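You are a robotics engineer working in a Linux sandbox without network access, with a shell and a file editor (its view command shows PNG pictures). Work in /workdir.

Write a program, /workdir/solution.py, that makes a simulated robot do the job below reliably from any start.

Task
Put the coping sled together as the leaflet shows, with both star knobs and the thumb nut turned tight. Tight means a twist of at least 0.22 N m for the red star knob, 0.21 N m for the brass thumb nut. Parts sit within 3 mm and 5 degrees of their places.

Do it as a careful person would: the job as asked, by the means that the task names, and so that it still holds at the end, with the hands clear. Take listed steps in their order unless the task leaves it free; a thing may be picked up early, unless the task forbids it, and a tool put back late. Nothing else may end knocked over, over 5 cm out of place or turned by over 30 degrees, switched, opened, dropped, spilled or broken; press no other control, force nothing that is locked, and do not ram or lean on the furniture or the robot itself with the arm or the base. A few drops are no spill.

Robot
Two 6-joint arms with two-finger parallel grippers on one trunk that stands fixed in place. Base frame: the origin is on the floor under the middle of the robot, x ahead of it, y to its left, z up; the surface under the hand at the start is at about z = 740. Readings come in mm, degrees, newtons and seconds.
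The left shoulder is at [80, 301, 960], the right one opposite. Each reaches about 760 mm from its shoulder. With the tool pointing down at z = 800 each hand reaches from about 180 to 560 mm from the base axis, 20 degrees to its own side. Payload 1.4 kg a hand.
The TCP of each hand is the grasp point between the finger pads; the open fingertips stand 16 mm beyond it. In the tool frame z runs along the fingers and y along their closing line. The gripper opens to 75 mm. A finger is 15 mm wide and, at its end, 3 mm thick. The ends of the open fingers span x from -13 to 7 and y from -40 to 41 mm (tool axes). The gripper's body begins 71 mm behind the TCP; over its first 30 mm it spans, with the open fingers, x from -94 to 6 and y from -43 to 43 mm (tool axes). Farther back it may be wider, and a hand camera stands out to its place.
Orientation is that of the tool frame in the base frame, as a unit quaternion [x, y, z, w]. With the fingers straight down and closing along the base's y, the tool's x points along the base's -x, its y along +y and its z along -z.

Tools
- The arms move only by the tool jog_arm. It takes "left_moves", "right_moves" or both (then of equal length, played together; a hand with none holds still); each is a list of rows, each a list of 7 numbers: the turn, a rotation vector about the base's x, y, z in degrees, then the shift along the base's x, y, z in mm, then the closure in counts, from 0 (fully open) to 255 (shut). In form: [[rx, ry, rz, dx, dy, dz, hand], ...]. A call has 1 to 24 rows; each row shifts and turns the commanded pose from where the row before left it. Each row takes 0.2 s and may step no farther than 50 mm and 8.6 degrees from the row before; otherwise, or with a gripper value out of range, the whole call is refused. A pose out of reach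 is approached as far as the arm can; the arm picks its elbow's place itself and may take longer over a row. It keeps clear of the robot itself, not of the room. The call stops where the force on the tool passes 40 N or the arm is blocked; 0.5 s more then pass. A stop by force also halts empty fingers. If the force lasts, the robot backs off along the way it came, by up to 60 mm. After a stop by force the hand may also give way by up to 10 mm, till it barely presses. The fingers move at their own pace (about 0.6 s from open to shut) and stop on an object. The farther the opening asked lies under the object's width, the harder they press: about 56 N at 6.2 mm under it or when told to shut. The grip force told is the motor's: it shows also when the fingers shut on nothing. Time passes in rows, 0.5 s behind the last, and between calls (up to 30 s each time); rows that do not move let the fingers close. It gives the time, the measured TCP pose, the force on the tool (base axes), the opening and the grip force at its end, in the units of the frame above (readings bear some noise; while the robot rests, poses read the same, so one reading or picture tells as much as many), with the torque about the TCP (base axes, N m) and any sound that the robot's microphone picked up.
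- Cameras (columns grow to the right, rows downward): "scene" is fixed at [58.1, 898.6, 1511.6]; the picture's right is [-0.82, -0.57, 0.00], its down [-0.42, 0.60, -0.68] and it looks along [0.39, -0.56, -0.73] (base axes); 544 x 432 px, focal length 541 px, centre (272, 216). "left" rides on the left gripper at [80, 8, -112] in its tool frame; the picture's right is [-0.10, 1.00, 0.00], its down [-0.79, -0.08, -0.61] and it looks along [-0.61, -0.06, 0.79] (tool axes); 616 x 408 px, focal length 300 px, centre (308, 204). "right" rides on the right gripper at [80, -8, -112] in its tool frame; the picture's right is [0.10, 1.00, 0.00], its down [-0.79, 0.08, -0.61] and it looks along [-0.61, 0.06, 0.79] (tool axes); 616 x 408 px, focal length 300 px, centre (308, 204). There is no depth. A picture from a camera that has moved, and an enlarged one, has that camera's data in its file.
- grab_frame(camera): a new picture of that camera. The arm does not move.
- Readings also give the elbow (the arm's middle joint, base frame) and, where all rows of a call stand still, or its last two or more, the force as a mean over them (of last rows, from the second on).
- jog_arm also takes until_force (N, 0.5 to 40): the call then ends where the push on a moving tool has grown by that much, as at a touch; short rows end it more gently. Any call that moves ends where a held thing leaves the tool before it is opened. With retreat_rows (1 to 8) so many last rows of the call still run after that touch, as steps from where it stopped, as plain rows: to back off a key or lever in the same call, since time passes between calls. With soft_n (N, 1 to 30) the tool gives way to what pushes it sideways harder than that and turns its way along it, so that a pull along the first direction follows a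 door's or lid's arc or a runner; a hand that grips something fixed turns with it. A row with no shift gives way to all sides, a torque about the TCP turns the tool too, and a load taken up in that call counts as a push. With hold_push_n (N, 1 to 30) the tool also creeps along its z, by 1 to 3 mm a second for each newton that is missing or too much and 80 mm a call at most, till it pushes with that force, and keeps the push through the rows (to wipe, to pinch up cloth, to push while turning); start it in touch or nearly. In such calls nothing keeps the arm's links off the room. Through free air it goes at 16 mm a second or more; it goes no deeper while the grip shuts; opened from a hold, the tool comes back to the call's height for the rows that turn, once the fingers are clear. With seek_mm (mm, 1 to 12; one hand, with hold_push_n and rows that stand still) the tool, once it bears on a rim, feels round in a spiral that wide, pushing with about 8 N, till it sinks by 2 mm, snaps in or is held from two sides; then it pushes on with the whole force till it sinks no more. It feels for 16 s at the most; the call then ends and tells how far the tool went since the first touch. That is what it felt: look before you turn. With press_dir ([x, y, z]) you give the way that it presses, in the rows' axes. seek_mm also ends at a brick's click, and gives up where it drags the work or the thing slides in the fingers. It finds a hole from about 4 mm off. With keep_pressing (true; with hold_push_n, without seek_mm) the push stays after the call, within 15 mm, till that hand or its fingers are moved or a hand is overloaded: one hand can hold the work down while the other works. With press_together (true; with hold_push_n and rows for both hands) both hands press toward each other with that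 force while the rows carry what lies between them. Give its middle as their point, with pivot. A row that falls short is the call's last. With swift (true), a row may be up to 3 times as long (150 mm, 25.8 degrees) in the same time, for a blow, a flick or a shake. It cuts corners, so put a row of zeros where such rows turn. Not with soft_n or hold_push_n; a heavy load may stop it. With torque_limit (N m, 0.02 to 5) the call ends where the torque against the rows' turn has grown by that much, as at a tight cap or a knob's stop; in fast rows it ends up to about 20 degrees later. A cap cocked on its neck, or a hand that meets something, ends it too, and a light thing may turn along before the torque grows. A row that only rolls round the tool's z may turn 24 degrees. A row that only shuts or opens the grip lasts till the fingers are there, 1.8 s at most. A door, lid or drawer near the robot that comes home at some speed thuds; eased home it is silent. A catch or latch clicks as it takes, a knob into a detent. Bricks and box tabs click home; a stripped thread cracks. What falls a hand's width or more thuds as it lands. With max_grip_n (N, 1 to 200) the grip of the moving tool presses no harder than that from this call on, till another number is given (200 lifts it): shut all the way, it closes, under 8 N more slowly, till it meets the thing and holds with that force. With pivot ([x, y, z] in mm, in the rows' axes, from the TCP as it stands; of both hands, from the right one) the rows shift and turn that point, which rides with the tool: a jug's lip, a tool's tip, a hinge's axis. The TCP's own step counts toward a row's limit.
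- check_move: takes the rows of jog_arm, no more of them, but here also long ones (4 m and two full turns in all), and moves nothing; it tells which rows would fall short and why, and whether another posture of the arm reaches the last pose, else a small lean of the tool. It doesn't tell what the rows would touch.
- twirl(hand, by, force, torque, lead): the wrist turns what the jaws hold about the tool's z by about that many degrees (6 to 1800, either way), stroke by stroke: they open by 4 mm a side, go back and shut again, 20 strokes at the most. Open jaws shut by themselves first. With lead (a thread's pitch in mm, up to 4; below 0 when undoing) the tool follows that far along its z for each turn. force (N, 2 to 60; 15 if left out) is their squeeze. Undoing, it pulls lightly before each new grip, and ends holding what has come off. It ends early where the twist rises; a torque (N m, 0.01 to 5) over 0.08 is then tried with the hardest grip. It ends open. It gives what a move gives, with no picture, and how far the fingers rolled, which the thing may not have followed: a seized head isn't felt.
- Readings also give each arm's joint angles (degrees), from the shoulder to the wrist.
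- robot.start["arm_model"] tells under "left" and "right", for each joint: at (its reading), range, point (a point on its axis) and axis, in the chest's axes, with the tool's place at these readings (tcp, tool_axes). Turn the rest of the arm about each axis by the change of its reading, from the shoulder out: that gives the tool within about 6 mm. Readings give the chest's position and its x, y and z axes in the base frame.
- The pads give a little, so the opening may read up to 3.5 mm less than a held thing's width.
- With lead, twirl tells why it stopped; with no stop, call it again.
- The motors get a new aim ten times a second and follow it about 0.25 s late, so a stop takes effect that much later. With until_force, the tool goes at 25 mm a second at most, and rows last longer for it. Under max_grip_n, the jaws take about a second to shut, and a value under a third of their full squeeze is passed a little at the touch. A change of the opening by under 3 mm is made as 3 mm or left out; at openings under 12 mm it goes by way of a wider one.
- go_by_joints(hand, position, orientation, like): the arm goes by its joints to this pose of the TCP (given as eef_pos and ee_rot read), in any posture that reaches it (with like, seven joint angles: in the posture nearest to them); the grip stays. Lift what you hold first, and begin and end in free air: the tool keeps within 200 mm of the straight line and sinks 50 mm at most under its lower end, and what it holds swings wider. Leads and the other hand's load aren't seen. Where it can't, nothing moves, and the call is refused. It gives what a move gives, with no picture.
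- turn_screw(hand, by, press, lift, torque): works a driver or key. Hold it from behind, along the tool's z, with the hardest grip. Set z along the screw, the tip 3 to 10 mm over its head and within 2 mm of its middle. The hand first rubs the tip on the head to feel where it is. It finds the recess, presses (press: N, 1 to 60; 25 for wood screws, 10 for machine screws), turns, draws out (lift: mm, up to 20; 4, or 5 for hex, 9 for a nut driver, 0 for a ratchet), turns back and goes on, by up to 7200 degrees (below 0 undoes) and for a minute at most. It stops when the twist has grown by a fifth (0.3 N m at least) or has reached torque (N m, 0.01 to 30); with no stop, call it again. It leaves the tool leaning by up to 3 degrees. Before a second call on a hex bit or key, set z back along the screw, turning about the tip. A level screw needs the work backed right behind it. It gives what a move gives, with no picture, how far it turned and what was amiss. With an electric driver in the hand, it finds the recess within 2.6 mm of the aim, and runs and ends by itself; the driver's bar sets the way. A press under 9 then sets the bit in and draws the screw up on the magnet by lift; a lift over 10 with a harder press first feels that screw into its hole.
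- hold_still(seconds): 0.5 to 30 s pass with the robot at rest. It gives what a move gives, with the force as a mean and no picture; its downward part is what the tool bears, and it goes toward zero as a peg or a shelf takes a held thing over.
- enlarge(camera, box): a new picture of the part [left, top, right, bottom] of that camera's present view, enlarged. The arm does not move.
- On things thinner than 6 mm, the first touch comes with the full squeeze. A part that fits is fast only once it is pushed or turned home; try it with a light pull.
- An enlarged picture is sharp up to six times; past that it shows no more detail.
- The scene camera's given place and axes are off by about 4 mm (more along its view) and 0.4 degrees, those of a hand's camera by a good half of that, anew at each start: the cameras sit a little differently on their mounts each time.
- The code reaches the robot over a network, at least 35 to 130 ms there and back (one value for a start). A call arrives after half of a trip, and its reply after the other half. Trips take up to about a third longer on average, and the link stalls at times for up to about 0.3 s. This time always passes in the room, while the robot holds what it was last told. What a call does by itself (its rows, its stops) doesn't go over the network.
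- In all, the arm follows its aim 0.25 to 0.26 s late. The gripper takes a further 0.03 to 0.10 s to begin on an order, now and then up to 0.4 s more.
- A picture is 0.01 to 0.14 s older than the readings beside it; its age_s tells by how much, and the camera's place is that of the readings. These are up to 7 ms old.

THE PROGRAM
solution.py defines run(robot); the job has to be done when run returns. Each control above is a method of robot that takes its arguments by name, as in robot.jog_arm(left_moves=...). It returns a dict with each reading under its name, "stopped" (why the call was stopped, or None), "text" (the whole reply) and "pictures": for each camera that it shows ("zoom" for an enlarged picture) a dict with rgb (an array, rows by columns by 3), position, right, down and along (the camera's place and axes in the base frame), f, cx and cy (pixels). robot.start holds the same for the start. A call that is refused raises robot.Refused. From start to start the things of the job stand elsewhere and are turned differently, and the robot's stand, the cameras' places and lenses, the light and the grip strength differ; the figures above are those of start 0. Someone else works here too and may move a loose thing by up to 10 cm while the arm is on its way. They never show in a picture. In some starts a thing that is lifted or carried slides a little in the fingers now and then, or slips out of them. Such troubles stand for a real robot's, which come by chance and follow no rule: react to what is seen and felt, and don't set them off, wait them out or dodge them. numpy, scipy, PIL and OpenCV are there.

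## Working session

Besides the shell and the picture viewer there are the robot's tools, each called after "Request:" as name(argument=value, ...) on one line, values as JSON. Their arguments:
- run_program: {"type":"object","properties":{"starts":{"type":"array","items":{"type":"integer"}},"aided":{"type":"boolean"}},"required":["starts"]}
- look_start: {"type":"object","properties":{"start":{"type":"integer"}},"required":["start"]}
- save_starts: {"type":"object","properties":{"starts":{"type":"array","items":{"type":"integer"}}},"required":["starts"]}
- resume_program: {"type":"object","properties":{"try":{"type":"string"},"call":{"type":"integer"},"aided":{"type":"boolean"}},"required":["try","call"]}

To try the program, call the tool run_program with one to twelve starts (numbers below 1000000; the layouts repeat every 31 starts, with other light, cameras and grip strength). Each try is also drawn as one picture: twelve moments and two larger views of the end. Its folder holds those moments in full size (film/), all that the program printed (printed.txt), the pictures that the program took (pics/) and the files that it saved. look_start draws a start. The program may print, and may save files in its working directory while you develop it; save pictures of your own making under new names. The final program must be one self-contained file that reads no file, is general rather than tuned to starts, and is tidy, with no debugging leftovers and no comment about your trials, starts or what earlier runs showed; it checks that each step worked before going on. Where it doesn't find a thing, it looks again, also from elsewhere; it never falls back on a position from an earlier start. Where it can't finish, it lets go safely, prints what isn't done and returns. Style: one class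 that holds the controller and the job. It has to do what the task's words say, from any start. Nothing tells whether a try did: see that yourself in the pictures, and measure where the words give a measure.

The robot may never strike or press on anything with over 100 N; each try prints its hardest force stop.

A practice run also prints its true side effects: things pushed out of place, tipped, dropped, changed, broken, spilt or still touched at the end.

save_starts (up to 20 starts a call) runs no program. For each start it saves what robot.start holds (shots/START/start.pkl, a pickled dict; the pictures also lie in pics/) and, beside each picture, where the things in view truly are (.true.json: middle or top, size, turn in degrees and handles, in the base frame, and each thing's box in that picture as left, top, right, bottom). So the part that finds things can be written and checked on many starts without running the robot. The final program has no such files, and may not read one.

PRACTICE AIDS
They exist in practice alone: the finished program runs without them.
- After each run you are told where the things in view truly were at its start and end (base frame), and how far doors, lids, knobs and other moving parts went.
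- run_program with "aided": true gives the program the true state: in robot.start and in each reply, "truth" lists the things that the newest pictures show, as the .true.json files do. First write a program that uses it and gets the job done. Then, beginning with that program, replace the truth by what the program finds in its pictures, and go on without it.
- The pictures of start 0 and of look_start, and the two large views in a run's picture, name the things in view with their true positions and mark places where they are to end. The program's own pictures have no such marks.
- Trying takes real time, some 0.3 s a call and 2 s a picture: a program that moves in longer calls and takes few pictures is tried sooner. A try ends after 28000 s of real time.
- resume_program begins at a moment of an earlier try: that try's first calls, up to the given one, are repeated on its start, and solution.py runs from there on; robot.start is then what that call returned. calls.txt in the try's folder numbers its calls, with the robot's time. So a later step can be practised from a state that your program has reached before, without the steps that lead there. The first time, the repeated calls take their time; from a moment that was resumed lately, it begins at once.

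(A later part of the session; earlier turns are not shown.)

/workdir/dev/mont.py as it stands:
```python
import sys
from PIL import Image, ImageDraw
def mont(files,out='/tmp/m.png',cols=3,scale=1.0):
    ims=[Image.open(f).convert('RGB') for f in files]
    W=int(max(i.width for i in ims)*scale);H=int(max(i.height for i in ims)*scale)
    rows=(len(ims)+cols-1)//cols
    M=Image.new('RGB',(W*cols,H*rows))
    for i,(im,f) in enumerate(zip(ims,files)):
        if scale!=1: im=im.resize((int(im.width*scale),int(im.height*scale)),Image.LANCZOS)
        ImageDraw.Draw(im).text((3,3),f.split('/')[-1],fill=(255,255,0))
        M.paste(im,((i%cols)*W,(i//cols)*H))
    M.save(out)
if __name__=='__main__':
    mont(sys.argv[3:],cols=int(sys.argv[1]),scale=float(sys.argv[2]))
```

```bash
cd /workdir; cat src/r_handle.py
```

```text
    # ------------------------------------------------------------ taking and leaving parts

    def move(self, arm, pose, pace=0.4, **options):
        """Takes the tool straight to a pose nearby."""
        here = self.tool(arm)
        path = [inverse(self.root(arm), between(here, pose, share))
                for share in np.linspace(0, 1, int(norm(gap(here, pose)[3:]) / 10) + 2)[1:]]
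        near = all(q is not None and np.abs(q - arm.q).max() < 60 for q in path)
        return near and self.drive(arm, path, pace, **options)

    def levers(self, arm, point):
        """The tool's turn and the shift of a point that rides with it, for one degree of each joint."""
        rates = jacobian(self.root(arm), self.angles(arm))
        rates[3:] += np.cross(np.radians(rates[:3].T), point - self.tool(arm)[:3, 3]).T
        return rates

    def nudge(self, arm, rates, step):
        """Makes a small step, given in units of its tolerance, with the joints whose stick and slip harm it least."""
        best = (np.inf, None)
        for chosen in product((0, 1), repeat=6):
            used = rates * chosen
            change = np.linalg.solve(used.T @ used + np.eye(6) * 0.02, used.T @ step)
            change *= np.abs(change) > 0.08
            cost = norm(rates @ change - step) ** 2 + norm(rates * 0.13 * (change != 0)) ** 2 + 99 * (not change.any())
            best = min(best, (cost, change), key=lambda choice: choice[0])
        return self.drive(arm, [self.angles(arm) + best[1]], hold=2)

    def close_up(self, arm, kind, in_camera, margin=8.0):
        return self.look(arm, apply(in_camera, kind.skin), margin)

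    def notice(self, view):
        """Brings the places of the loose parts up to date with a view; gives the parts that it shows."""
        pairs = [(apart(part.pose, s.pose), part, s) for s in self.sightings(view) for part in self.loose([s.kind])]
        shown, used = [], []
        for moved_by, part, s in sorted(pairs, key=lambda pair: pair[0]):
            if moved_by < (135 if s.sure > 0.4 else 25) and part not in shown and s not in used:
                if distance(self.obstacles([part], fixed=False), moved(part.kind.shape.solids, s.pose)) > -2:
                    shown.append(part)
                    used.append(s)
                    if s.sure > 0.3 and (moved_by < 10 or self.fit_loose(view, part, 3).share < 0.8):
                        part.pose = s.pose
        return shown

    def fit_loose(self, view, part, doubt):
        """Fits a part that lies within some mm of where it is thought to be; a washer may be on its peg or off it."""
        kind, camera, best = part.kind, self.camera(view), Record(share=-1.0)
        ray = part.pose[:3, 3] - camera[:3, 3]
        spread = np.diag([0.5, 0.5, doubt * 100 / kind.radius if kind.period else 0.5, doubt, doubt, 2]) ** 2
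        for level in (part.level, 0.0, PEG_HEIGHT) if kind is WASHER else (part.level,):
            resting = shift(ray * (TABLE + level - part.pose[2, 3]) / ray[2]) @ part.pose
            found = fit_lying(kind, view, inv(camera) @ resting, spread, self.blockers(view, [part]), doubt + 1)
            if found.share > best.share + 0.15:
                best = Record(**vars(found), level=level)
        return best

    def measure_loose(self, arm, part, *doubts):
        """Looks closely at a loose part, allowing for one doubt after another; tells whether it is there."""
        for doubt in doubts:
            view = self.close_up(arm, part.kind, inv(self.tool(arm) @ arm.mount) @ part.pose, 6 + doubt)
            found = self.fit_loose(view, part, doubt)
            if found.share > 0.6 or found.share + found.ends > 1.2:
                part.pose, part.spread, part.level = levelled(self.camera(view) @ found.pose), found.spread, found.level
                return True
        return False

    def measure_held(self, arm, closely=False):
        """Fits the part between the fingers, which may have slid; tells whether it is still there."""
        part, kind = arm.held, arm.held.kind
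        if not fits_between(kind, arm.width):
            return False
        to_part = np.kron(np.eye(2), (arm.mount @ part.in_camera)[:3, :3].T)
        spread = to_part @ np.diag([1, 3, 1.5, 2.5, 1.5, 2.5]) ** 2 @ to_part.T
        spread[2, 2] += 6 ** 2 * (kind is KNOB)
        best = Record(share=0.0)
        for slid in np.arange(0, kind.height - kind.tips, 8):
            expected = part.in_camera @ shift(0, 0, -slid)
            view = self.close_up(arm, kind, expected, 7)
            blockers = self.blockers(view, [part])
            found = fit_part(kind, view, expected, spread * (4 if slid else 1), blockers, 5)
            if found.share > best.share + 0.1:
                best, views = found, [view]
            if best.share > 0.75:
                break
        if best.share < 0.5:
            return False
        if closely and kind.period > 100:
            thirds = np.array_split(kind.skin[np.argsort(kind.skin[:, 0])], 3)
            views = [self.look(arm, apply(best.pose, third), 2) for third in thirds]
        change = to_vector(inv(part.in_camera) @ best.pose)
        if norm(change[[3, 5]]) < 2.5 and norm(change[:2]) < 2:
            found = fit(kind.shape, kind.rim, views, part.in_camera, part.spread + spread * 0.01, blockers, 1.5, best.pose)
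        else:
            found = fit(kind.shape, kind.rim, views, best.pose, spread, blockers, 1.5)
        part.in_camera, part.spread = found.pose, found.spread
        return True

    def held_pose(self, arm):
        return self.tool(arm) @ arm.mount @ arm.held.in_camera

    def tool_for(self, arm, pose):
        """The tool's pose that puts the held part at a pose."""
        return pose @ inv(arm.mount @ arm.held.in_camera)

    def take(self, way):
        """Picks a part up; False if it is not where it was, or does not come between the fingers."""
        arm, part, kind, planned = self.arms[way.hand], way.part, way.part.kind, way.part.pose
        swing, opening = swung(kind, way.heading, way.skew), opening_for(kind, way.skew)
        grasp = swing @ shift(0, 0, max(0.7 - tips_at(kind, way.tilt) - part.level, 0)) @ grasp_on(kind, way.heading, way.tilt)
        arm.closure, way.tool = closure_for(opening + 4), planned @ grasp
        if not self.travel(arm, self.solve(arm, hover_over(kind, way.tool))):
            return False
        shown = self.notice(self.look(arm))
        if part in shown and apart(part.pose, planned) > 20:
            return False
        if not self.measure_loose(arm, part, 3 if part in shown else 8, 16):
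            self.search(part)
            return False
        part.pose = nearest_twin(kind, part.pose, planned)
        if abs(yaw_of(inv(planned) @ part.pose)) > 20 or apart(part.pose, planned) > 25:
            return False
        if self.effort(arm, part.pose @ grasp, self.tool(arm), opening, self.around(part)) == np.inf:
            return False
        if not self.reach_for(arm, part, grasp):
            self.rise(arm, HOVER)
            self.search(part)
            return False
        before = self.tool(arm)
        self.fingers(arm, 0)
        if not fits_between(kind, arm.width):
            self.fingers(arm, opening)
            self.rise(arm, HOVER)
            return False
        arm.held = part
        part.spread = part.spread + np.diag([1, 0.3, 2, 1, 1.5, 0.5]) ** 2 * (9 if way.skew else 1)
        for tool in (self.tool(arm), before):  # the hand may move as it shuts, without the part or with it
            part.in_camera = inv(tool @ arm.mount) @ part.pose @ swing
            if self.measure_held(arm):
                break
        part.pose = None
        self.rise(arm, HOVER)
        return self.measure_held(arm, closely=True)

    def reach_for(self, arm, part, grasp):
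        """Brings the open fingers round a part, anew from above if they land beside the mark; tells whether they get there."""
        lead, first = np.zeros(3), part.pose
        for leeway in (4.5, 5.5, 7):
            for height in (10, 0):
                self.move(arm, shift(lead + (0, 0, height)) @ part.pose @ grasp, hold=2)
                if not self.measure_loose(arm, part, 2, 6) and height:
                    return False
                part.pose = nearest_twin(part.kind, part.pose, first)
            miss = gap(self.tool(arm), part.pose @ grasp)[3:]
            if norm(miss @ part.pose[:3, :3] * (0.4 if part.kind.span else 1, 1, 1)) < leeway:
                return True
            lead += 0.6 * miss.clip(-6, 6)
            self.rise(arm, 25)
        return False

    def around(self, part):
        points = self.obstacles([part])
        return points[points[:, 2] > part.pose[2, 3] + 1]

    def let_go(self, arm, rise=HOVER):
        part = arm.held
        part.pose, part.level, arm.held = levelled(self.held_pose(arm)), 0.0, None
        self.fingers(arm, part.kind.width + 14)
        self.rise(arm, rise)

    def set_down(self, arm, pose):
        """Leaves the held part on the table."""
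        if not self.travel(arm, self.solve(arm, shift(0, 0, 35) @ self.tool_for(arm, pose))):
            return False
        self.measure_held(arm)
        self.move(arm, shift(0, 0, 6) @ self.tool_for(arm, pose))
        self.move(arm, shift(0, 0, -1) @ self.tool_for(arm, pose), 0.15, free=False)
        part = arm.held
        self.let_go(arm)
        return self.measure_loose(arm, part, 4) or self.search(part)

    def put_by(self, arm, way):
        """Leaves the held part at any free spot, or else where it is."""
        key = way.hand, way.tilt, way.heading * (way.part.kind.period == 360)
        for _ in range(3):
            spot = self.relay(way.part, self.held_pose(arm), {key: (0, way.heading, 0)})
            if spot.cost < np.inf and (self.set_down(arm, spot.target) or not arm.held):
                return
            self.failed += [self.tool_for(arm, spot.target)] if spot.cost < np.inf else []
        self.lay_down(arm)

    def lay_down(self, arm):
        """Lowers the held part onto whatever is under it, and lets go."""
        self.move(arm, shift(0, 0, TABLE - self.held_pose(arm)[2, 3]) @ self.tool(arm), 0.15, free=False, until_force=12)
        self.let_go(arm)

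    # ------------------------------------------------------------ putting parts on the studs and pins

    def misfit(self, arm, goal):
        """Looks at the base; gives the held part's pose and the step to a goal given in the base's frame."""
        to_camera = inv(self.tool(arm) @ arm.mount) @ self.base_pose()
        tips = np.array([*STUDS.values(), *[(*p, PIN_TOP) for p in PINS]])
        tips = tips[norm(tips[:, :2] - goal[:2, 3], axis=1) < max(arm.held.kind.radius, 30)]
        views = [self.look(arm), self.look(arm, apply(to_camera, tips), 20)]
        base = self.measure_base(views)
        if base is None:
            return None, None
        here = self.held_pose(arm)
        step = gap(here, nearest_twin(arm.held.kind, base @ goal, here, seated=True))
        return here, step

    def aim(self, arm, goal, wait):
        """Holds the part about wait mm over a goal, where the shoulder alone takes it down; gives that turn."""
        span = arm.held.kind.span
        tolerance = np.array([1.2, 1.2, 20 / max(span, 3), 0.4, 0.4, 2.5])
        for tries in range(12):
            here, step = self.misfit(arm, goal)
            if here is None:
                return None
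            rates = self.levers(arm, here[:3, 3])
            arc = rates[:, 1] / rates[5, 1]
            rest = step - arc * step[5]
            miss = norm(rest[3:5]) + span * np.radians(abs(rest[2]))
            if miss > 0.6 + 0.07 * tries or norm(rest[:2]) > 2.5 or step[5] > -1.5:
                rates[:5] -= np.outer(arc[:5], rates[5])
                self.nudge(arm, rates / tolerance[:, None], np.r_[rest[:5], step[5] + wait] / tolerance)
            elif step[5] < -1.5 * wait:
                self.drive(arm, [self.angles(arm) + (0, (step[5] + wait - 1) / rates[5, 1], 0, 0, 0, 0)], hold=2)
            else:
                return step[5] / rates[5, 1]
        return None

    def height_over(self, arm, seat):
        return (inv(self.base_pose() @ seat) @ self.held_pose(arm))[2, 3]

    def wiggle(self, arm, size=1.0):
        """Rocks the wrist while the hand presses down, which frees a part that has caught."""
        rest, swings = arm.command, np.diag([0, 0, 0, 4, 3, 4])[3:] * size
        self.play(arm, [rest + sign * swing for swing in swings for sign in (1, 1, -1, -1)] + [rest], hold=2)
        arm.way[3:] = 0

    def sink(self, arm, seat, height, bearing=0.0):
        """Moves the held part to a height over its seat, or presses toward it; gives the height that it has then."""
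        pose = nearest_twin(arm.held.kind, self.base_pose() @ seat @ shift(0, 0, height), self.held_pose(arm), True)
        self.move(arm, self.tool_for(arm, pose), 0.25, free=False, bearing=bearing)
        return self.height_over(arm, seat)

    def lower(self, arm, seat):
        """Takes the held part down its studs and pins; tells whether it gets to its seat."""
        floor, height, stalls = max(-arm.held.kind.tips, 0), self.height_over(arm, seat), 0
        while True:
            goal = max(height - 13, floor - 4)
            height = self.sink(arm, seat, goal)
            if goal < floor and height < floor + 4.5:
                return True
            if height > goal + 7:
                if stalls == 7:
                    return False
                self.sink(arm, seat, height + 4)
                self.sink(arm, seat, height - 4, 1.5 * stalls)
                self.wiggle(arm, 1 + stalls / 6)
                height, stalls = self.height_over(arm, seat), stalls + 1

    def enter(self, arm, seat, tries):
        """Sets the held part on the tips of its studs or pins; tells whether they have found its holes."""
        part, entry = arm.held, shift(0, 0, entries(seat)[0]) @ seat
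        angle = self.aim(arm, shift(0, 0, -0.7) @ entry, 4.5 if tries else 7)
        if angle is None:
            return False
        self.drive(arm, [self.angles(arm) + (0, angle + 0.3, 0, 0, 0, 0)], 0.15, hold=0, free=False)
        self.move(arm, shift(0, 0, -7 - self.height_over(arm, entry)) @ self.tool(arm), 0.15, free=False)
        depths = []
        for size in (0.7, 1.2, None):
            here, step = self.misfit(arm, entry)
            if here is None or norm(step[3:5]) > (5 if step[5] > 2.5 else 3.5):
                break
            if step[5] > 2.5:
                return True
            depths.append(step[5])
            if size:
                self.wiggle(arm, size)
        # A part that rests on a flat tip is at the tip's height, which tells how far from the camera it is.
        if depths and (depths[0] < -0.5 or tries >= 2):
            ray = self.held_pose(arm)[:3, 3] - (self.tool(arm) @ arm.mount)[:3, 3]
            part.in_camera[:3, 3] *= 1 + np.clip(0.6 * depths[0] / ray[2], -0.02, 0.02)
        return False

    def thread_on(self, arm, seat):
        """Puts the held part over its studs and pins and takes it down to its seat, or to the start of its thread."""
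        entry = shift(0, 0, entries(seat)[0]) @ seat
        for _ in range(2):
            start = self.tool_for(arm, self.base_pose() @ shift(0, 0, 22) @ entry)
            if not self.travel(arm, self.solve(arm, start)) or not self.measure_held(arm):
                return False
            here, step = self.misfit(arm, entry)
            if here is not None and norm(step[3:5]) < 20 or here is None and not self.search_base():
                break
        if here is None:
            return False
        self.move(arm, self.tool_for(arm, self.base_pose() @ shift(0, 0, 7) @ entry), hold=2)
        for tries in range(5):
            if self.enter(arm, seat, tries):
                if self.sink(arm, seat, 4) < 12 if arm.held.kind in THREADED else self.lower(arm, seat):
                    return True
            for _ in range(8):
                if self.height_over(arm, entry) < 3:
                    self.sink(arm, seat, min(self.height_over(arm, seat) + 20, entries(seat)[0] + 8))
            if not self.measure_held(arm):
                break
        return False

    def inspect(self, arm, part, seat, heights=(0.0,), doubt=2.0):
        """Looks for a part on its stud at about one of some heights over its seat; gives its step from the seat, or None."""
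        kind, part.pose = part.kind, self.base_pose() @ seat @ shift(0, 0, heights[0])
        points = np.vstack([kind.skin + (0, 0, height) for height in heights])
        views = [self.look(arm), self.look(arm, apply(inv(self.tool(arm) @ arm.mount) @ self.base_pose() @ seat, points), 12)]
        base = self.measure_base(views)
        seated = inv(self.camera(views[1])) @ (self.base_pose() if base is None else base) @ seat
        spread = np.diag([0.7, 0.7, 30 if kind is KNOB else 0.7, 0.7, 0.7, doubt]) ** 2
        blockers = self.blockers(views[1], [part])
        fits = [fit_part(kind, views[1], seated @ shift(0, 0, height) @ turn("z", yaw), spread, blockers, 2 + doubt)
                for height in heights for yaw in ((0, 24, -24) if kind is KNOB else (0,))]
        found = max(fits, key=lambda found: found.share)
        miss = to_vector(inv(seated) @ found.pose)
        return miss if found.share > 0.5 and norm(miss[3:5]) < 2.5 and lean_of(inv(seated) @ found.pose) < 4 else None

    def review(self, part, seat):
        """Looks at a part's stud from other sides; gives the part's step from its seat, or None if it is not there."""
        part.pose = None
        for view in self.views_of(apply(self.base_pose() @ seat, (0, 0, 0)), 230):
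            if self.measure_base([view], anywhere=True) is not None or self.search_base():
                arm = next(arm for arm in self.arms.values() if not arm.parked)
                miss = self.inspect(arm, part, seat, np.arange(0, entries(seat)[0], 6), 3)
                if miss is not None:
                    return miss
        return None

    def check_seat(self, part, seat):
        """Tells whether a part that was left on the base sits on its seat, and notes just how."""
        miss = self.inspect(next(arm for arm in self.arms.values() if not arm.parked), part, seat)
        if miss is None or abs(miss[5]) >= 3:
            miss = self.review(part, seat)
        part.mounted = miss is not None and abs(miss[5]) < 3
        if part.mounted:
            part.seat = seat @ shift(*miss[3:5].clip(-0.7, 0.7)) @ turn("z", miss[2])
        elif miss is not None:
            part.pose = self.base_pose() @ seat @ from_vector(miss)
            part.level = part.pose[2, 3] - TABLE
        else:
            part.pose, part.level = shift(0, 0, -seat[2, 3]) @ self.base_pose() @ seat, 0.0
            self.search(part)
        return part.mounted
```

```bash
cd /workdir; cat src/s_screw.py src/t_arrange.py src/u_job.py
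```

```text
    # ------------------------------------------------------------ screwing

    def hold_on(self, way, height, yaw):
        """The tool's pose on a threaded part at a height over its seat, with the hand at a yaw of the room."""
        return shift(apply(self.base_pose() @ way.seat, (0, 0, height))) @ grasp_on(way.kind, yaw, way.tilt)

    def can_turn(self, way, yaw, points):
        """Whether the hand can hold a part at a yaw, with the elbow bent enough not to shove the base."""
        low, high = self.hold_on(way, -2, yaw), self.hold_on(way, 20, yaw)
        return (self.effort(way.arm, low, high, way.kind.width + 18, points, 6) < np.inf
                and self.solve(way.arm, high)[2] > BENT + 13)

    def plan_strokes(self, part, seat):
        """The arm, the tilt and the range of yaw that turn a part in the fewest strokes, or None."""
        points, ways = self.obstacles([part]), []
        points = points[points[:, 2] > TABLE + seat[2, 3] + 1]
        for arm, tilt in product(self.arms.values(), TILTS):
            way = Record(arm=arm, tilt=tilt, kind=part.kind, seat=seat, place=self.base_pose() @ seat)
            free = [self.can_turn(way, yaw, points) for yaw in range(0, 360, 6)]
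            for (run,) in ndimage.find_objects(ndimage.label(free * 2)[0]):
                sweep, middle = (run.stop - run.start - 1) * 6, (run.start + run.stop - 1) * 3
                if sweep >= 54:
                    ways.append(Record(**vars(way), cost=720 / (sweep - 18) + TILTS[tilt] + arm.parked,
                                       start=middle + sweep / 2, middle=middle, end=middle - sweep / 2))
        return min(ways, key=lambda way: way.cost, default=None)

    def hand_yaw(self, way):
        return way.middle + wrap(yaw_of(self.tool(way.arm) @ inv(self.hold_on(way, 0, way.middle))))

    def orbit(self, way, height, yaw, **options):
        """Takes the hand round a stud to a yaw, and to its hold on a part at a height."""
        arm, start = way.arm, self.hand_yaw(way)
        level = self.tool(arm)[2, 3] - self.hold_on(way, 0, start)[2, 3]
        poses = [self.hold_on(way, level + (height - level) * min(4 * share, 1), start + (yaw - start) * share)
                 for share in np.linspace(0, 1, int(abs(yaw - start) / 8) + 2)[1:]]
        path = [inverse(self.root(arm), pose) for pose in poses]
        return all(q is not None for q in path) and self.drive(arm, path, hold=2, **options)

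    def twist(self, way, bearing):
        """The likeliest torque about the stud, from how far the joints trail their commands beyond their friction."""
        arm = way.arm
        rates = self.levers(arm, apply(self.base_pose() @ way.seat, (0, 0, 10)))
        motion = np.linalg.solve(rates, (0, 0, -1, 0, 0, 0))
        sliding = np.sign(motion) * (np.abs(motion) > 0.08)
        torques = STIFFNESS * (arm.command - arm.q - self.trail(arm, arm.q, sliding, bearing))
        doubts = STIFFNESS * np.where(sliding, (0.3, 0.9, 0.7, 0.4, 0.4, 0.15), arm.friction[:, 1])
        loads = rates.T * np.r_[0.2, 0.2, 1, np.degrees([2.5, 2.5, 4]) / 1000]
        return -loads[:, 2] @ np.linalg.solve(loads @ loads.T + np.diag(doubts ** 2), torques)

    def stroke(self, way, height, yaw):
        """Turns a gripped part on from a yaw; tells whether the twist has risen to tight.

        Near the seat the steps get ever smaller, and the hand bears down so that the base does not turn along.
        """
        twists, step, bearing, tight = [0.0], 5, BEARING * (height < NEAR_SEAT), False
        while yaw > way.end and not tight:
            step = min(step, yaw - way.end)
            yaw, height = yaw - step, height - step * PITCH / 360
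            guard = {"torque_limit": 0.35} if step > 20 else {}
            if not self.orbit(way, height - 3 * (not bearing), yaw, free=False, bearing=bearing, **guard):
                yaw, step = min(self.hand_yaw(way), yaw + step - 1), 5
                continue
            twists.append(self.twist(way, bearing))
            tight = np.mean(twists[-2:]) > TIGHT or min(twists[-6:]) > 0.85 * TIGHT
            step = 4 if max(twists[-2:]) > 0.5 * TIGHT else np.clip(16 * height, 14, 72)
        if bearing:
            self.drive(way.arm, [self.angles(way.arm)], free=False)
        return tight

    def screw_down(self, part, seat):
        """Turns a part that sits on its thread, stroke by stroke; tells whether it got tight."""
        way, height, turned, opening, yaw = None, 7.0, 0.0, part.kind.width + 18, self.state[2]
        while turned < 14 * 360:
            if way is None:
                way = self.plan_strokes(part, seat)
                if way is None:
                    return False
                way.arm.closure = closure_for(opening)
                if not self.travel(way.arm, self.solve(way.arm, self.hold_on(way, height + 13, way.middle))):
                    return False
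            miss = self.inspect(way.arm, part, seat, [height], 2 if turned else 4)
            if miss is None:
                self.rise(way.arm, 30)
                way, miss, turned = None, self.review(part, seat), turned + 360
                if miss is None:
                    return False
                height, yaw = miss[5], self.state[2]
                continue
            # A base that is held down turns along only under much more than the twist that is asked.
            tight = height < NEAR_SEAT and wrap(yaw - self.state[2]) > 6
            height, yaw = miss[5], self.state[2]
            if not tight:
                lobe = yaw_of(self.base_pose() @ seat) + miss[2] + 90
                start = way.start - 5 - (way.start - 5 - lobe) % 36 * (part.kind is KNOB)
                self.orbit(way, height, start + 5)
                self.orbit(way, height, start)  # going the stroke's way with open fingers shows the joints' own friction
                self.fingers(way.arm, 0)
                risen = self.stroke(way, height, start)
                sweep = start - self.hand_yaw(way)
                self.fingers(way.arm, opening)
                self.doubt_base(1.5, 2)
                # Late in a stroke the hand may be off the axis, which feels like a twist: a new grip has to confirm it.
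                tight, turned = risen and sweep < 60, turned + max(sweep, 90)
            if tight:
                self.rise(way.arm, 30)
                if self.measure_base([self.look(way.arm)], anywhere=True) is None:
                    self.search_base()
                return True
            if apart(way.place, self.base_pose() @ seat) > 6:  # the base creeps under the strokes
                self.rise(way.arm, 20)
                way = None
        return False

    # ------------------------------------------------------------ bringing the base within reach

    def base_cost(self, base):
        """How awkward the seats of the long parts are with the base at a pose."""
        points, cost = np.vstack([self.furniture(), apply(base, BASE_SKIN)]), 0.0
        for kind, seat in STEPS:
            cost += least(self.seat_options(kind, seat, points, base)) if kind.span else 0
            points = np.vstack([points, apply(base @ seat, kind.skin)])
        return cost

    def plan_slide(self):
        """The best place for the base, the lane that leads there and the parts that lie in that lane."""
        here, furniture, slides = self.base_pose(), self.furniture(), []
        prices = {part: 5 + least(self.pick_options(part, self.obstacles([part]))) for part in self.loose()}
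        corners = footprint(125, 75)[[0, 14, -15, -1]]
        for dx, dy, yaw in product(range(-180, 41, 20), range(-140, 141, 20), (0, 12, -12, 24, -24)):
            goal, length = shift(dx, dy) @ here @ turn("z", yaw), np.hypot(dx, dy)
            if length and (abs(yaw) > length / 3 or self.inside_table(apply(goal, corners)) < 15):
                continue
            lane = solid([apply(pose, corner) + (0, 0, z) for pose in (here, goal) for corner in corners for z in (-30, 60)])
            if not length and yaw or length and distance(furniture, [lane]) < 18:
                continue
            parts = [part for part in prices if length and distance(apply(part.pose, part.kind.skin), [lane]) < 14]
            cost = (4 * (length > 0) + length / 50 + abs(yaw) / 8 + sum(prices[part] for part in parts)
                    + 3 * strain(self.spans(apply(goal, list(STUDS.values()))).min(0)).sum())
            slides.append(Record(cost=cost, goal=goal, length=length, parts=parts))
        best = cheapest([])
        for slide in sorted(slides, key=lambda slide: slide.cost):
            if slide.cost + 5 < best.cost:
                slide.cost += self.base_cost(slide.goal)
                best = cheapest([best, slide])
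        return best

    def slide_base(self, goal):
        """Draws the bare base to a pose by its middle stud."""
        stud, poses, ways = shift(*STUDS["B"][:2]), (self.base_pose(), goal), []
        others = np.vstack([self.furniture(), self.obstacles(fixed=False)])
        skin = BASE_SKIN[(BASE_SKIN[:, 2] > 13) & (norm(BASE_SKIN[:, :2] - stud[:2, 3], axis=1) > 6)]
        for arm, tilt, heading in product(self.arms.values(), TILTS, range(0, 360, 15)):
            grasp = stud @ grasp_on(STUD, heading, tilt)
            ways.append(Record(arm=arm, grasp=grasp, cost=TILTS[tilt] + sum(
                self.effort(arm, pose @ grasp, shift(0, 0, HOVER) @ pose @ grasp, 30, np.vstack([others, apply(pose, skin)]), 12)
                for pose in poses)))
        way = cheapest(ways)
        if way.cost == np.inf:
            return False
        arm = way.arm
        arm.closure = closure_for(34)
        if not self.travel(arm, self.solve(arm, shift(0, 0, HOVER) @ poses[0] @ way.grasp)):
            return False
        for height in (15, 0):
            if self.measure_base([self.look(arm)]) is None or apart(self.base_pose(), poses[0]) > 25:
                self.rise(arm, HOVER)
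                return self.search_base()
            self.move(arm, shift(0, 0, height) @ self.base_pose() @ way.grasp, hold=2)
        self.fingers(arm, 0)
        if fits_between(STUD, arm.width):
            hold, lead = inv(self.base_pose()) @ self.tool(arm), np.zeros(3)
            for _ in range(4):
                self.move(arm, shift(lead) @ goal @ hold, 0.3, free=False)
                lag = gap(self.tool(arm), goal @ hold)[3:] * (1, 1, 0)
                lead = (lead + lag).clip(-35, 35)
                if norm(lag) < 8:
                    break
            self.take_over(arm)
            pose = self.tool(arm) @ inv(hold)
            self.state[:3] = *pose[:2, 3], yaw_of(pose)
        self.fingers(arm, 40)
        self.rise(arm, HOVER + 10)
        self.doubt_base(10, 8)
        return self.search_base()

    def arrange(self):
        """Brings the base within easy reach, and parts out from where the sled would hem them in."""
        for _ in range(10):
            slide = self.plan_slide()
            if not slide.length:
                break
            lane = [apply(between(self.base_pose(), slide.goal, share), footprint(145, 95)) for share in (0.5, 1)]
            way = cheapest(self.plan_aside(part, lane) for part in slide.parts)
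            if way.cost < np.inf:
                self.carry(way)
            elif slide.parts or not self.slide_base(slide.goal):
                break
        for part in self.loose(KINDS[1:]):
            later, now = (least(self.pick_options(part, np.vstack([self.furniture(), apply(self.base_pose(), skin)])))
                          for skin in (SLED_SKIN, BASE_SKIN))
            if later > now + 6 and (way := self.plan_aside(part)).cost < np.inf:
                self.carry(way)

    # ------------------------------------------------------------ the job

    def look_round(self, stations):
        """Finds the base, the table and the parts; tells whether the base and every part were seen."""
        views = self.survey(stations)
        if self.base:
            for view in views:
                self.fit_base([view])
        else:
            for arm in self.arms.values():
                arm.wood = wood_colour([arm.lens] + [view for view in views if view.arm is arm])
            views = [self.develop(view) for view in views]
            self.base = self.find_base(views)
            if not self.base:
                return False
            self.map_table(views)
        self.find_parts(views)
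        self.find_board()
        return all(part.pose is not None for part in self.parts)

    def carry(self, way, seat=None):
        """Takes a part to a spot on the table or onto its seat; the hand is empty afterwards, however it went."""
        arm, part, done = self.arms[way.hand], way.part, False
        try:
            if self.take(way):
                way.tool = way.target @ grasp_on(part.kind, way.heading, way.tilt)
                done = self.thread_on(arm, seat) if way.seated else self.set_down(arm, way.target)
            part.moves += done
            if not done:
                self.failed.append(way.tool)
            if done and way.seated:
                self.let_go(arm, 30 if part.kind in THREADED else entries(seat)[0] + 20)
            elif arm.held:
                self.put_by(arm, way)
        except InterruptedError:
            self.let_go(arm)
            done = way.seated and apart(part.pose, self.base_pose() @ seat) < 10
            if not done:
                part.pose[2, 3] = TABLE
                self.search(part)
        return done

    def fasten(self, part, seat):
        """Screws a threaded part down, anew while it is on its stud but not tight; tells whether a part is fast on its seat."""
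        for _ in range(3):
            tight = part.kind not in THREADED or self.screw_down(part, seat)
            if self.check_seat(part, seat) and tight:
                return True
            if part.kind not in THREADED or not (part.mounted or part.level):
                break
        return False

    def mount(self, kind, seat):
        """One step of the leaflet; tells whether it is done."""
        surveys = 0
        for _ in range(16):
            way = self.choose(kind, seat)
            if way is not None:
                part, place = way.part, nearest_twin(kind, seat, inv(self.base_pose()) @ way.target, seated=True)
                on_stud = self.carry(way, place) and way.seated
            elif surveys < 2:
                self.look_round(STATIONS + MORE_STATIONS)
                surveys += 1
                # A part that is nowhere on the table may have slid onto its stud.
                on_stud = [part for part in self.parts if part.kind is kind and part.pose is None and not part.mounted]
                part, place = on_stud and on_stud[0], seat
            else:
                break
            if on_stud and self.fasten(part, place):
                return True
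            if on_stud and kind in THREADED and (part.mounted or part.level):
                break
        return False

    def assemble(self):
        """Goes through the steps that are left, as long as each of them works."""
        for arm in self.arms.values():
            self.take_over(arm)
        if not self.look_round(STATIONS):
            self.look_round(STATIONS + MORE_STATIONS)
        if self.base and len(self.steps) == len(STEPS):
            self.arrange()
        while self.base and self.steps and self.mount(*self.steps[0]):
            self.steps.pop(0)

    def withdraw(self):
        """Lets go of everything and takes the hands clear."""
        for arm in self.arms.values():
            if not arm.parked:
                self.take_over(arm)
                if arm.held:
                    with suppress(InterruptedError):
                        self.lay_down(arm)
                arm.held = None
                self.fingers(arm, min(arm.width + 14, 75))
                self.park(arm)

    def build(self):
        """Does the job, taking it up again after a fault, and reports how far it got."""
        for _ in range(3):
            try:
                try:
                    self.assemble()
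                finally:
                    self.withdraw()
                break
            except Exception as fault:
                print("Interrupted:", repr(fault))
        print("Not done: " + ", ".join(kind.name for kind, _ in self.steps) if self.steps else "The sled is put together.")


def run(robot):
    SledBuilder(robot).build()
```

Request:
resume_program(try="057_start169", call=51)

```text
start 169: the program ran to its end; ended at 121 s after 22 calls; force stops 0; side effects: cs guard is still touched; picture: runs/058_start169/film.png
truly, at the start (base frame, mm): green sled base middle [531.0, 153.0, 787.0], turned -90.0 degrees; cherry fence block middle [375.0, 43.0, 749.0], turned -104.0 degrees; black spacer middle [400.0, -155.0, 747.0], turned 173.0 degrees; thick steel washer middle [502.0, -35.0, 759.0], turned -87.0 degrees; cherry fence block middle [367.0, 235.0, 749.0], turned -24.0 degrees; black spacer middle [346.0, -170.0, 747.0], turned 77.0 degrees; thick steel washer middle [505.0, -95.0, 759.0], turned -87.0 degrees; blue clamp bar middle [440.0, 475.0, 745.0], turned 153.0 degrees; walnut grip middle [590.0, -94.0, 775.0], turned -68.0 degrees; orange chip guard middle [567.0, 502.0, 761.0], turned -79.0 degrees; red star knob middle [355.0, -52.0, 752.0], turned -174.0 degrees; red star knob middle [520.0, -184.0, 752.0], turned -68.0 degrees; brass thumb nut middle [432.0, -90.0, 748.0], turned -18.0 degrees; peg board middle [503.0, -65.0, 751.0], turned -87.0 degrees; leaflet middle [742.0, 179.0, 873.0], turned -92.0 degrees
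truly, at the end (base frame, mm): green sled base middle [494.0, 211.0, 787.0], turned -91.0 degrees; cherry fence block middle [375.0, 43.0, 749.0], turned -104.0 degrees; black spacer middle [400.0, -155.0, 747.0], turned 173.0 degrees; thick steel washer middle [502.0, -35.0, 759.0], turned -87.0 degrees; cherry fence block middle [367.0, 235.0, 749.0], turned -24.0 degrees; black spacer middle [346.0, -170.0, 747.0], turned 77.0 degrees; thick steel washer middle [505.0, -95.0, 759.0], turned -87.0 degrees; blue clamp bar middle [440.0, 475.0, 745.0], turned 153.0 degrees; walnut grip middle [590.0, -94.0, 775.0], turned -68.0 degrees; orange chip guard middle [552.0, 193.0, 797.0], turned -92.0 degrees; red star knob middle [355.0, -52.0, 752.0], turned -174.0 degrees; red star knob middle [520.0, -184.0, 752.0], turned -68.0 degrees; brass thumb nut middle [432.0, -90.0, 748.0], turned -18.0 degrees; leaflet middle [742.0, 179.0, 873.0], turned -92.0 degrees; peg board middle [503.0, -65.0, 751.0], turned -87.0 degrees; red rosette middle [265.0, -810.0, 753.0], turned 180.0 degrees
False
```

```bash
cd /workdir; cat runs/058_start169/printed.txt | cut -c1-260 | head -150; cat dev/verbose.py; cat dev/spy.py; cat dev/trace.py
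```

```text
False
_play=SledBuilder.play
def play(S,arm,commands,hold=0,**o):
    q0=arm.q.copy();c0=arm.command.copy();t0=S.tool(arm)[:3,3]
    r=_play(S,arm,commands,hold,**o)
    print('   play#%d %s clo %d cmd %s -> %s | q %s -> %s | tool %s -> %s cmdpos %s f %s w %.1f fr %s %s'%(S.robot.n,r,arm.closure,c0.round(1),arm.command.round(1),q0.round(1),arm.q.round(1),t0.round(1),S.tool(arm)[:3,3].round(1),(forward(arm.root,arm.command)[:3,3]-forward(arm.root,arm.q)[:3,3]).round(1),arm.force.round(0),arm.width,arm.friction[:,0].round(1),arm.friction[:,1].round(1)))
    return r
SledBuilder.play=play
import pickle,re,time as _time
TIMES={'t0':_time.time()}
np.set_printoptions(precision=2,suppress=True,linewidth=200)
class Spy:
    def __init__(s,r): s.r=r;s.start=r.start;s.Refused=r.Refused;s.last=None;s.n=0;s.T={};s.clock=0;s.note(r.start)
    def note(s,r):
        for t in r.get('truth') or []: s.T[(t['name'],tuple(t['centre']))]=t
    def __getattr__(s,n):
        f=getattr(s.r,n)
        def g(**k):
            t0=_time.time();s.last=f(**k);TIMES[n]=TIMES.get(n,0)+_time.time()-t0;s.n+=1;s.note(s.last);s.clock=s.last.get('clock',s.clock)
            if n not in('grab_frame','enlarge'):
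                t=' / '.join(l for l in s.last['text'].split('\n') if l.strip() and not re.match(r'(left_|right_|chest|clock|truth|left joints|right joints)',l))
                if t: print('   #%d %s: %s'%(s.n,n,t[:300]))
            return s.last
        return g
import builtins,sys
_out=open('log.txt','w')
def print(*a,**k): builtins.print(*a,file=_out,flush=True)
def say(*a): builtins.print(*a);print(*a)
import time,os
def _wrap(name,fmt):
    f=getattr(SledBuilder,name)
    def g(S,*a,**k):
        t=time.process_time();r=f(S,*a,**k)
        try: m=fmt(S,r,*a,**k)
        except Exception as e: m='fmt error %r'%e
        if m is not None: print('[%d %.0fs] %s %s'%(S.robot.n,S.robot.clock,name,m))
        return r
    setattr(SledBuilder,name,g)
LASTFIT=[None]
_fit=fit
def fit(shape,colour,views,prior,spread,blockers=(),reach=6.0,start=None,riders=()):
    r=_fit(shape,colour,views,prior,spread,blockers,reach,start,riders);r.d=to_vector(inv(prior)@r.pose);LASTFIT[0]=r
    if DRAW and shape is BASE: paint(views[-1],shape,r.pose,blockers,'base',riders)
    return r
_fp=fit_part
def fit_part(kind,view,prior,spread,blockers,reach):
    global DRAW
    d=DRAW;DRAW=0;r=_fp(kind,view,prior,spread,blockers,reach);DRAW=d;r.d=to_vector(inv(prior)@r.pose);LASTFIT[0]=r
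    if spread[2,2]!=64: paint(view,kind.shape,r.pose,blockers,kind.name.split()[-1])
    return r
DRAW=1
_look=SledBuilder.look
def look(S,*a,**k):
    v=_look(S,*a,**k);v.n=S.robot.n;return v
SledBuilder.look=look
def _f():
    r=LASTFIT[0];return 'sh %.2f/%.2f n %d d %s'%(r.share,r.ends,r.count,r.d.round(1))
LOG=[]
def look(S,arm,*a,**k):
    v=_look(S,arm,*a,**k);v.n=S.robot.n
    LOG.append(dict(n=v.n,h=arm.name,q=v.q.copy(),way=v.way.copy(),width=v.opening,state=S.state.copy(),cov=S.covariance.astype(np.float32),mount=arm.mount,wood=arm.wood,base=S.base,table=S.table,
        fix={k:f[0] for k,f in S.fixtures.items()},parts=[dict(pose=p.pose,mounted=p.mounted,seat=p.seat,in_camera=p.in_camera,held=p is arm.held,rest=getattr(p,'rest',None)) for p in S.parts],
        pic=dict(f=v.f,centre=v.centre,pose=v.pose)))
    with open('views.pkl','ab') as f: pickle.dump(LOG.pop(),f)
    return v
SledBuilder.look=look

def paint(v,shape,pose,blockers,tag,riders=()):
    im=v.raw.astype(np.uint8).copy()
    for sh,po,me in [(shape,pose,0)]+[(p.kind.shape,pose@p.seat,p) for p in riders if p.kind.span]:
        P,N,G=contour(sh,po,list(blockers)+[b for p in riders if p is not me for b in moved(p.kind.shape.solids,pose@p.seat)])
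        for u,g in zip(project(v,apply(po,P)),G):
            if abs(u).max()<1e4: cv2.circle(im,(int((u[0]-.5)*16),int((u[1]-.5)*16)),16,[(0,255,0),(0,255,255),(255,255,0),(255,0,255),(0,0,255)][g],-1,cv2.LINE_AA,4)
    cv2.imwrite('f%04d_%s.jpg'%(v.n,tag),im[...,::-1])
_wrap('measure_loose',lambda S,r,*a:_f())
_wrap('measure_held',lambda S,r,arm,*a,**k:'%s w %.1f %s'%(r,arm.width,_f()))
_wrap('misfit',lambda S,r,arm,goal:'z%.0f %s | %s'%(goal[2,3],None if r[1] is None else r[1].round(1),_f()))
_wrap('lower',lambda S,r,arm,s:'%s %.1f'%(r,S.height_over(arm,s)))
_wrap('enter',lambda S,r,*a:r)
_wrap('sink',lambda S,r,arm,s,h,b=0:'to %.0f b%.0f got %.1f %s'%(h,b,r,to_vector(inv(S.base_pose()@s)@nearest_twin(arm.held.kind,S.held_pose(arm),S.base_pose()@s,True))[[0,1,3,4]].round(1)))
_wrap('wiggle',lambda S,r,*a:'')
_wrap('aim',lambda S,r,*a:r)
_wrap('check_seat',lambda S,r,*a:'%s %s'%(r,_f()))
_wrap('inspect',lambda S,r,*a:'%s %s'%(None if r is None else r.round(1),_f()))
_wrap('plan_strokes',lambda S,r,*a:r and (r.arm.name,r.tilt,r.start,r.end,round(r.cost,1)))
_tw=[]
def _t(S,r,way,b):
    a=way.arm;_tw.append('%.2f/%.0f'%(r,S.hand_yaw(way)))
_wrap('twist',_t)
def _st(S,r,way,h,y):
    m='%s h %.1f from %.0f to %.0f w %.1f: %s'%(r,h,y,S.hand_yaw(way),way.arm.width,' '.join(_tw));_tw.clear();return m
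_wrap('stroke',_st)
_wrap('screw_down',lambda S,r,*a:r)
_wrap('take',lambda S,r,*a:r)
_wrap('thread_on',lambda S,r,*a:r)
_mount=SledBuilder.mount
def mount(S,kind,seat):
    save_ck(S,kind.name.split()[-1]);r=_mount(S,kind,seat);print('[%d %.0fs] mount %s %s'%(S.robot.n,S.robot.clock,kind.name,r));return r
SledBuilder.mount=mount
def _w(w): return '%s %s t%d%s c%.1f%s'%(w.part.kind.name.split()[-1],w.hand[0],w.tilt,'k%d'%w.skew if w.skew else '',w.cost,'' if w.seated else ' relay')
_carry=SledBuilder.carry
def carry(S,way,*a):
    print('[%d %.0fs] choose %s'%(S.robot.n,S.robot.clock,_w(way)))
    print('True [',way.part.pose[:3,3].round(),round(yaw_of(way.part.pose)),'h',way.heading,'to',way.target[:3,3].round(),round(yaw_of(way.target)))
    return _carry(S,way,*a)
SledBuilder.carry=carry
_wrap('choose',lambda S,r,k,s:None if r else 'NONE '+k.name)
_wrap('search',lambda S,r,p:'%s %s'%(p.kind.name,r and p.pose[:3,3].round()))
_wrap('search_base',lambda S,r:'%s %s'%(r,S.state[:3].round(1)))
_wrap('review',lambda S,r,*a:str(r))
_wrap('put_by',lambda S,r,*a:'')
_wrap('set_down',lambda S,r,*a:None if r else 'False')
_wrap('slide_base',lambda S,r,g:'%s %s wanted %s %.0f'%(r,S.state[:3].round(1),g[:2,3].round(),yaw_of(g)))
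def _ps(S,r):
    save_ck(S,'slide');return '%s %d parts'%(gap(S.base_pose(),r.goal)[2:5].round(),len(r.parts))
_wrap('plan_slide',_ps)
_wrap('look_round',lambda S,r,*a:'%s %s %s'%(r,S.state[:3].round(),' '.join(p.kind.name for p in S.parts if p.pose is None)))
_wrap('route',lambda S,r,*a:None if r else 'None')
_rf=SledBuilder.reach_for
def reach_for(S,arm,part,grasp):
    n=S.robot.n;r=_rf(S,arm,part,grasp)
    print('[%d %.0fs] reach_for %s calls %d miss %s'%(S.robot.n,S.robot.clock,r,S.robot.n-n,(inv(S.tool(arm))@part.pose@grasp)[:3,3].round(1) if r else ''));return r
SledBuilder.reach_for=reach_for
```

```bash
cd /workdir; cat runs/058_start169/log.txt | cut -c1-330 | head -80; cat runs/058_start169/calls.txt | tail -30 | cut -c1-200
```

```text
[54 98s] choose guard l t35k42 c18.4
True [ [568. 510. 740.] -79 h 0 to [558. 214. 752.] -91
   play#55 True clo 52 cmd [-21.4  13.9 102.8  47.1  12.9  37. ] -> [ 33.5  62.8  50.5  53.8 -32.5 -69.6] | q [-21.3  13.9 102.8  47.   12.9  36.9] -> [ 33.3  60.9  50.4  54.6 -31.3 -68.3] | tool [405.4 183.8 918.2] -> [539.8 559.9 820.4] cmdpos [  0.1  -2.2 -15.7] f [2. 1. 2.] w 59.7 fr [ 0.  -0.2 -0.2  0.   0.3  0. ] [0.3 1.6 
[57 106s] measure_loose sh 0.99/1.00 n 161 d [ 0.4 -0.2  0.  -2.2 -1.3  1.7]
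   play#58 True clo 52 cmd [ 33.5  62.8  50.5  53.8 -32.5 -69.6] -> [ 28.3  68.1  46.9  48.1 -29.5 -63.3] | q [ 33.3  61.   50.3  54.6 -31.3 -68.3] -> [ 28.7  66.5  47.8  49.4 -30.4 -64. ] | tool [541.1 557.4 821.2] -> [572.5 526.4 786.6] cmdpos [  4.2   1.3 -10. ] f [-13.  -6.   1.] w 59.7 fr [-0.1 -0.1 -0.4  0.1  0.  -0.1] [0.
[59 108s] measure_loose sh 0.99/1.00 n 155 d [ 0.3 -0.4  0.1 -4.  -2.2  1.9]
   play#60 True clo 52 cmd [ 28.3  68.1  46.9  48.1 -29.5 -63.3] -> [ 29.4  68.5  49.7  46.3 -32.  -65.7] | q [ 28.6  66.5  47.7  49.4 -30.4 -63.9] -> [ 29.   67.   48.5  47.5 -30.9 -64.8] | tool [571.9 528.2 786.7] -> [573.4 532.4 779.6] cmdpos [ -4.8  -2.6 -18. ] f [2. 0. 2.] w 59.7 fr [-0.1 -0.2 -0.3  0.  -0.  -0.2] [0.3 1.6 
[61 110s] measure_loose sh 1.00/1.00 n 155 d [ 0.3 -0.2  0.1 -4.1 -2.   1.4]
[61 110s] reach_for True calls 4 miss [ 3.9 -1.7 -0.3]
   play#62 True clo 255 cmd [ 29.4  68.5  49.7  46.3 -32.  -65.7] -> [ 29.4  68.5  49.7  46.3 -32.  -65.7] | q [ 29.   67.1  48.5  47.5 -30.8 -64.8] -> [ 29.1  67.1  49.7  46.6 -31.3 -65. ] | tool [574.6 530.1 779.5] -> [572.9 528.2 774.4] cmdpos [ -3.1  -0.5 -12.7] f [-6. -5.  2.] w 5.3 fr [-0.  -0.2 -0.1  0.  -0.1 -0.1] [0.3 1
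[63 112s] measure_held True w 5.3 sh 0.87/1.00 n 78 d [ 0.   0.  -0.  -0.1  0.   0.1]
   play#64 True clo 255 cmd [ 29.4  68.5  49.7  46.3 -32.  -65.7] -> [ 29.   62.1  42.4  56.8 -31.4 -65. ] | q [ 29.   67.1  49.5  46.6 -31.3 -64.9] -> [ 29.   64.7  43.4  56.1 -31.3 -64.9] | tool [573.4 528.2 774.6] -> [570.7 526.4 821.1] cmdpos [ 6.   3.4 29.2] f [-0. -1. -4.] w 5.3 fr [-0.  -0.2 -0.1  0.  -0.1 -0.1] [0.3 1.6 
[68 114s] measure_held True w 5.3 sh 1.00/1.00 n 131 d [ 0.1 -0.2 -0.1  0.1 -0.   0.1]
[68 114s] take True
   play#69 True clo 255 cmd [ 29.   62.1  42.4  56.8 -31.4 -65. ] -> [ -2.4  65.1  46.6  68.7 -36.3 -93.2] | q [ 28.9  64.7  43.4  56.2 -31.3 -64.8] -> [ -2.7  62.5  46.6  70.4 -38.6 -92. ] | tool [570.5 526.3 819.9] -> [564.5 213.7 826.6] cmdpos [  1.9   9.3 -25.2] f [-0.  0.  5.] w 4.9 fr [-0.  -0.2 -0.1  0.  -0.1 -0.1] [0.3 1
[73 119s] measure_held False w 4.9 sh 0.12/0.50 n 8 d [-0.6  4.2  1.  -6.3  1.   2.7]
[73 119s] thread_on False
False
44 84.8 s jog_arm
45 86.2 s jog_arm
46 89.0 s jog_arm
47 89.9 s go_by_joints
48 90.9 s jog_arm
49 92.7 s jog_arm
50 95.3 s jog_arm
51 95.4 s grab_frame
52 96.5 s hold_still
53 97.3 s go_by_joints
54 98.2 s go_by_joints
55 105.7 s jog_arm
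56 105.8 s grab_frame
57 106.2 s enlarge
58 108.3 s jog_arm
59 108.4 s enlarge
60 110.2 s jog_arm
61 110.3 s enlarge
62 111.9 s jog_arm
63 112.0 s enlarge
64 113.9 s jog_arm
65 114.0 s enlarge
66 114.2 s enlarge
67 114.2 s enlarge
68 114.4 s enlarge
69 117.9 s jog_arm
70 118.7 s go_by_joints
71 118.8 s enlarge
72 120.1 s enlarge
73 121.4 s enlarge
```

```bash
cd /workdir; cat dev/pic.py; dev/py dev/pic.py 3 0.9 058_start169:63,65,71,72,73
```

```text
from rp import *
import subprocess,sys
F=[]
for a in sys.argv[3:]:
    run,ns=a.split(':');L=logs(run)
    for n in ns.split(','):
        k=min(L,key=lambda m:abs(m-int(n)));im=Image.open(L[k]['file']).convert('RGB');f='/tmp/%s_%d.png'%(run.split('start')[1],k);im.save(f);F.append(f)
subprocess.run(['python3','/workdir/dev/mont.py',sys.argv[1],sys.argv[2],*F])
```

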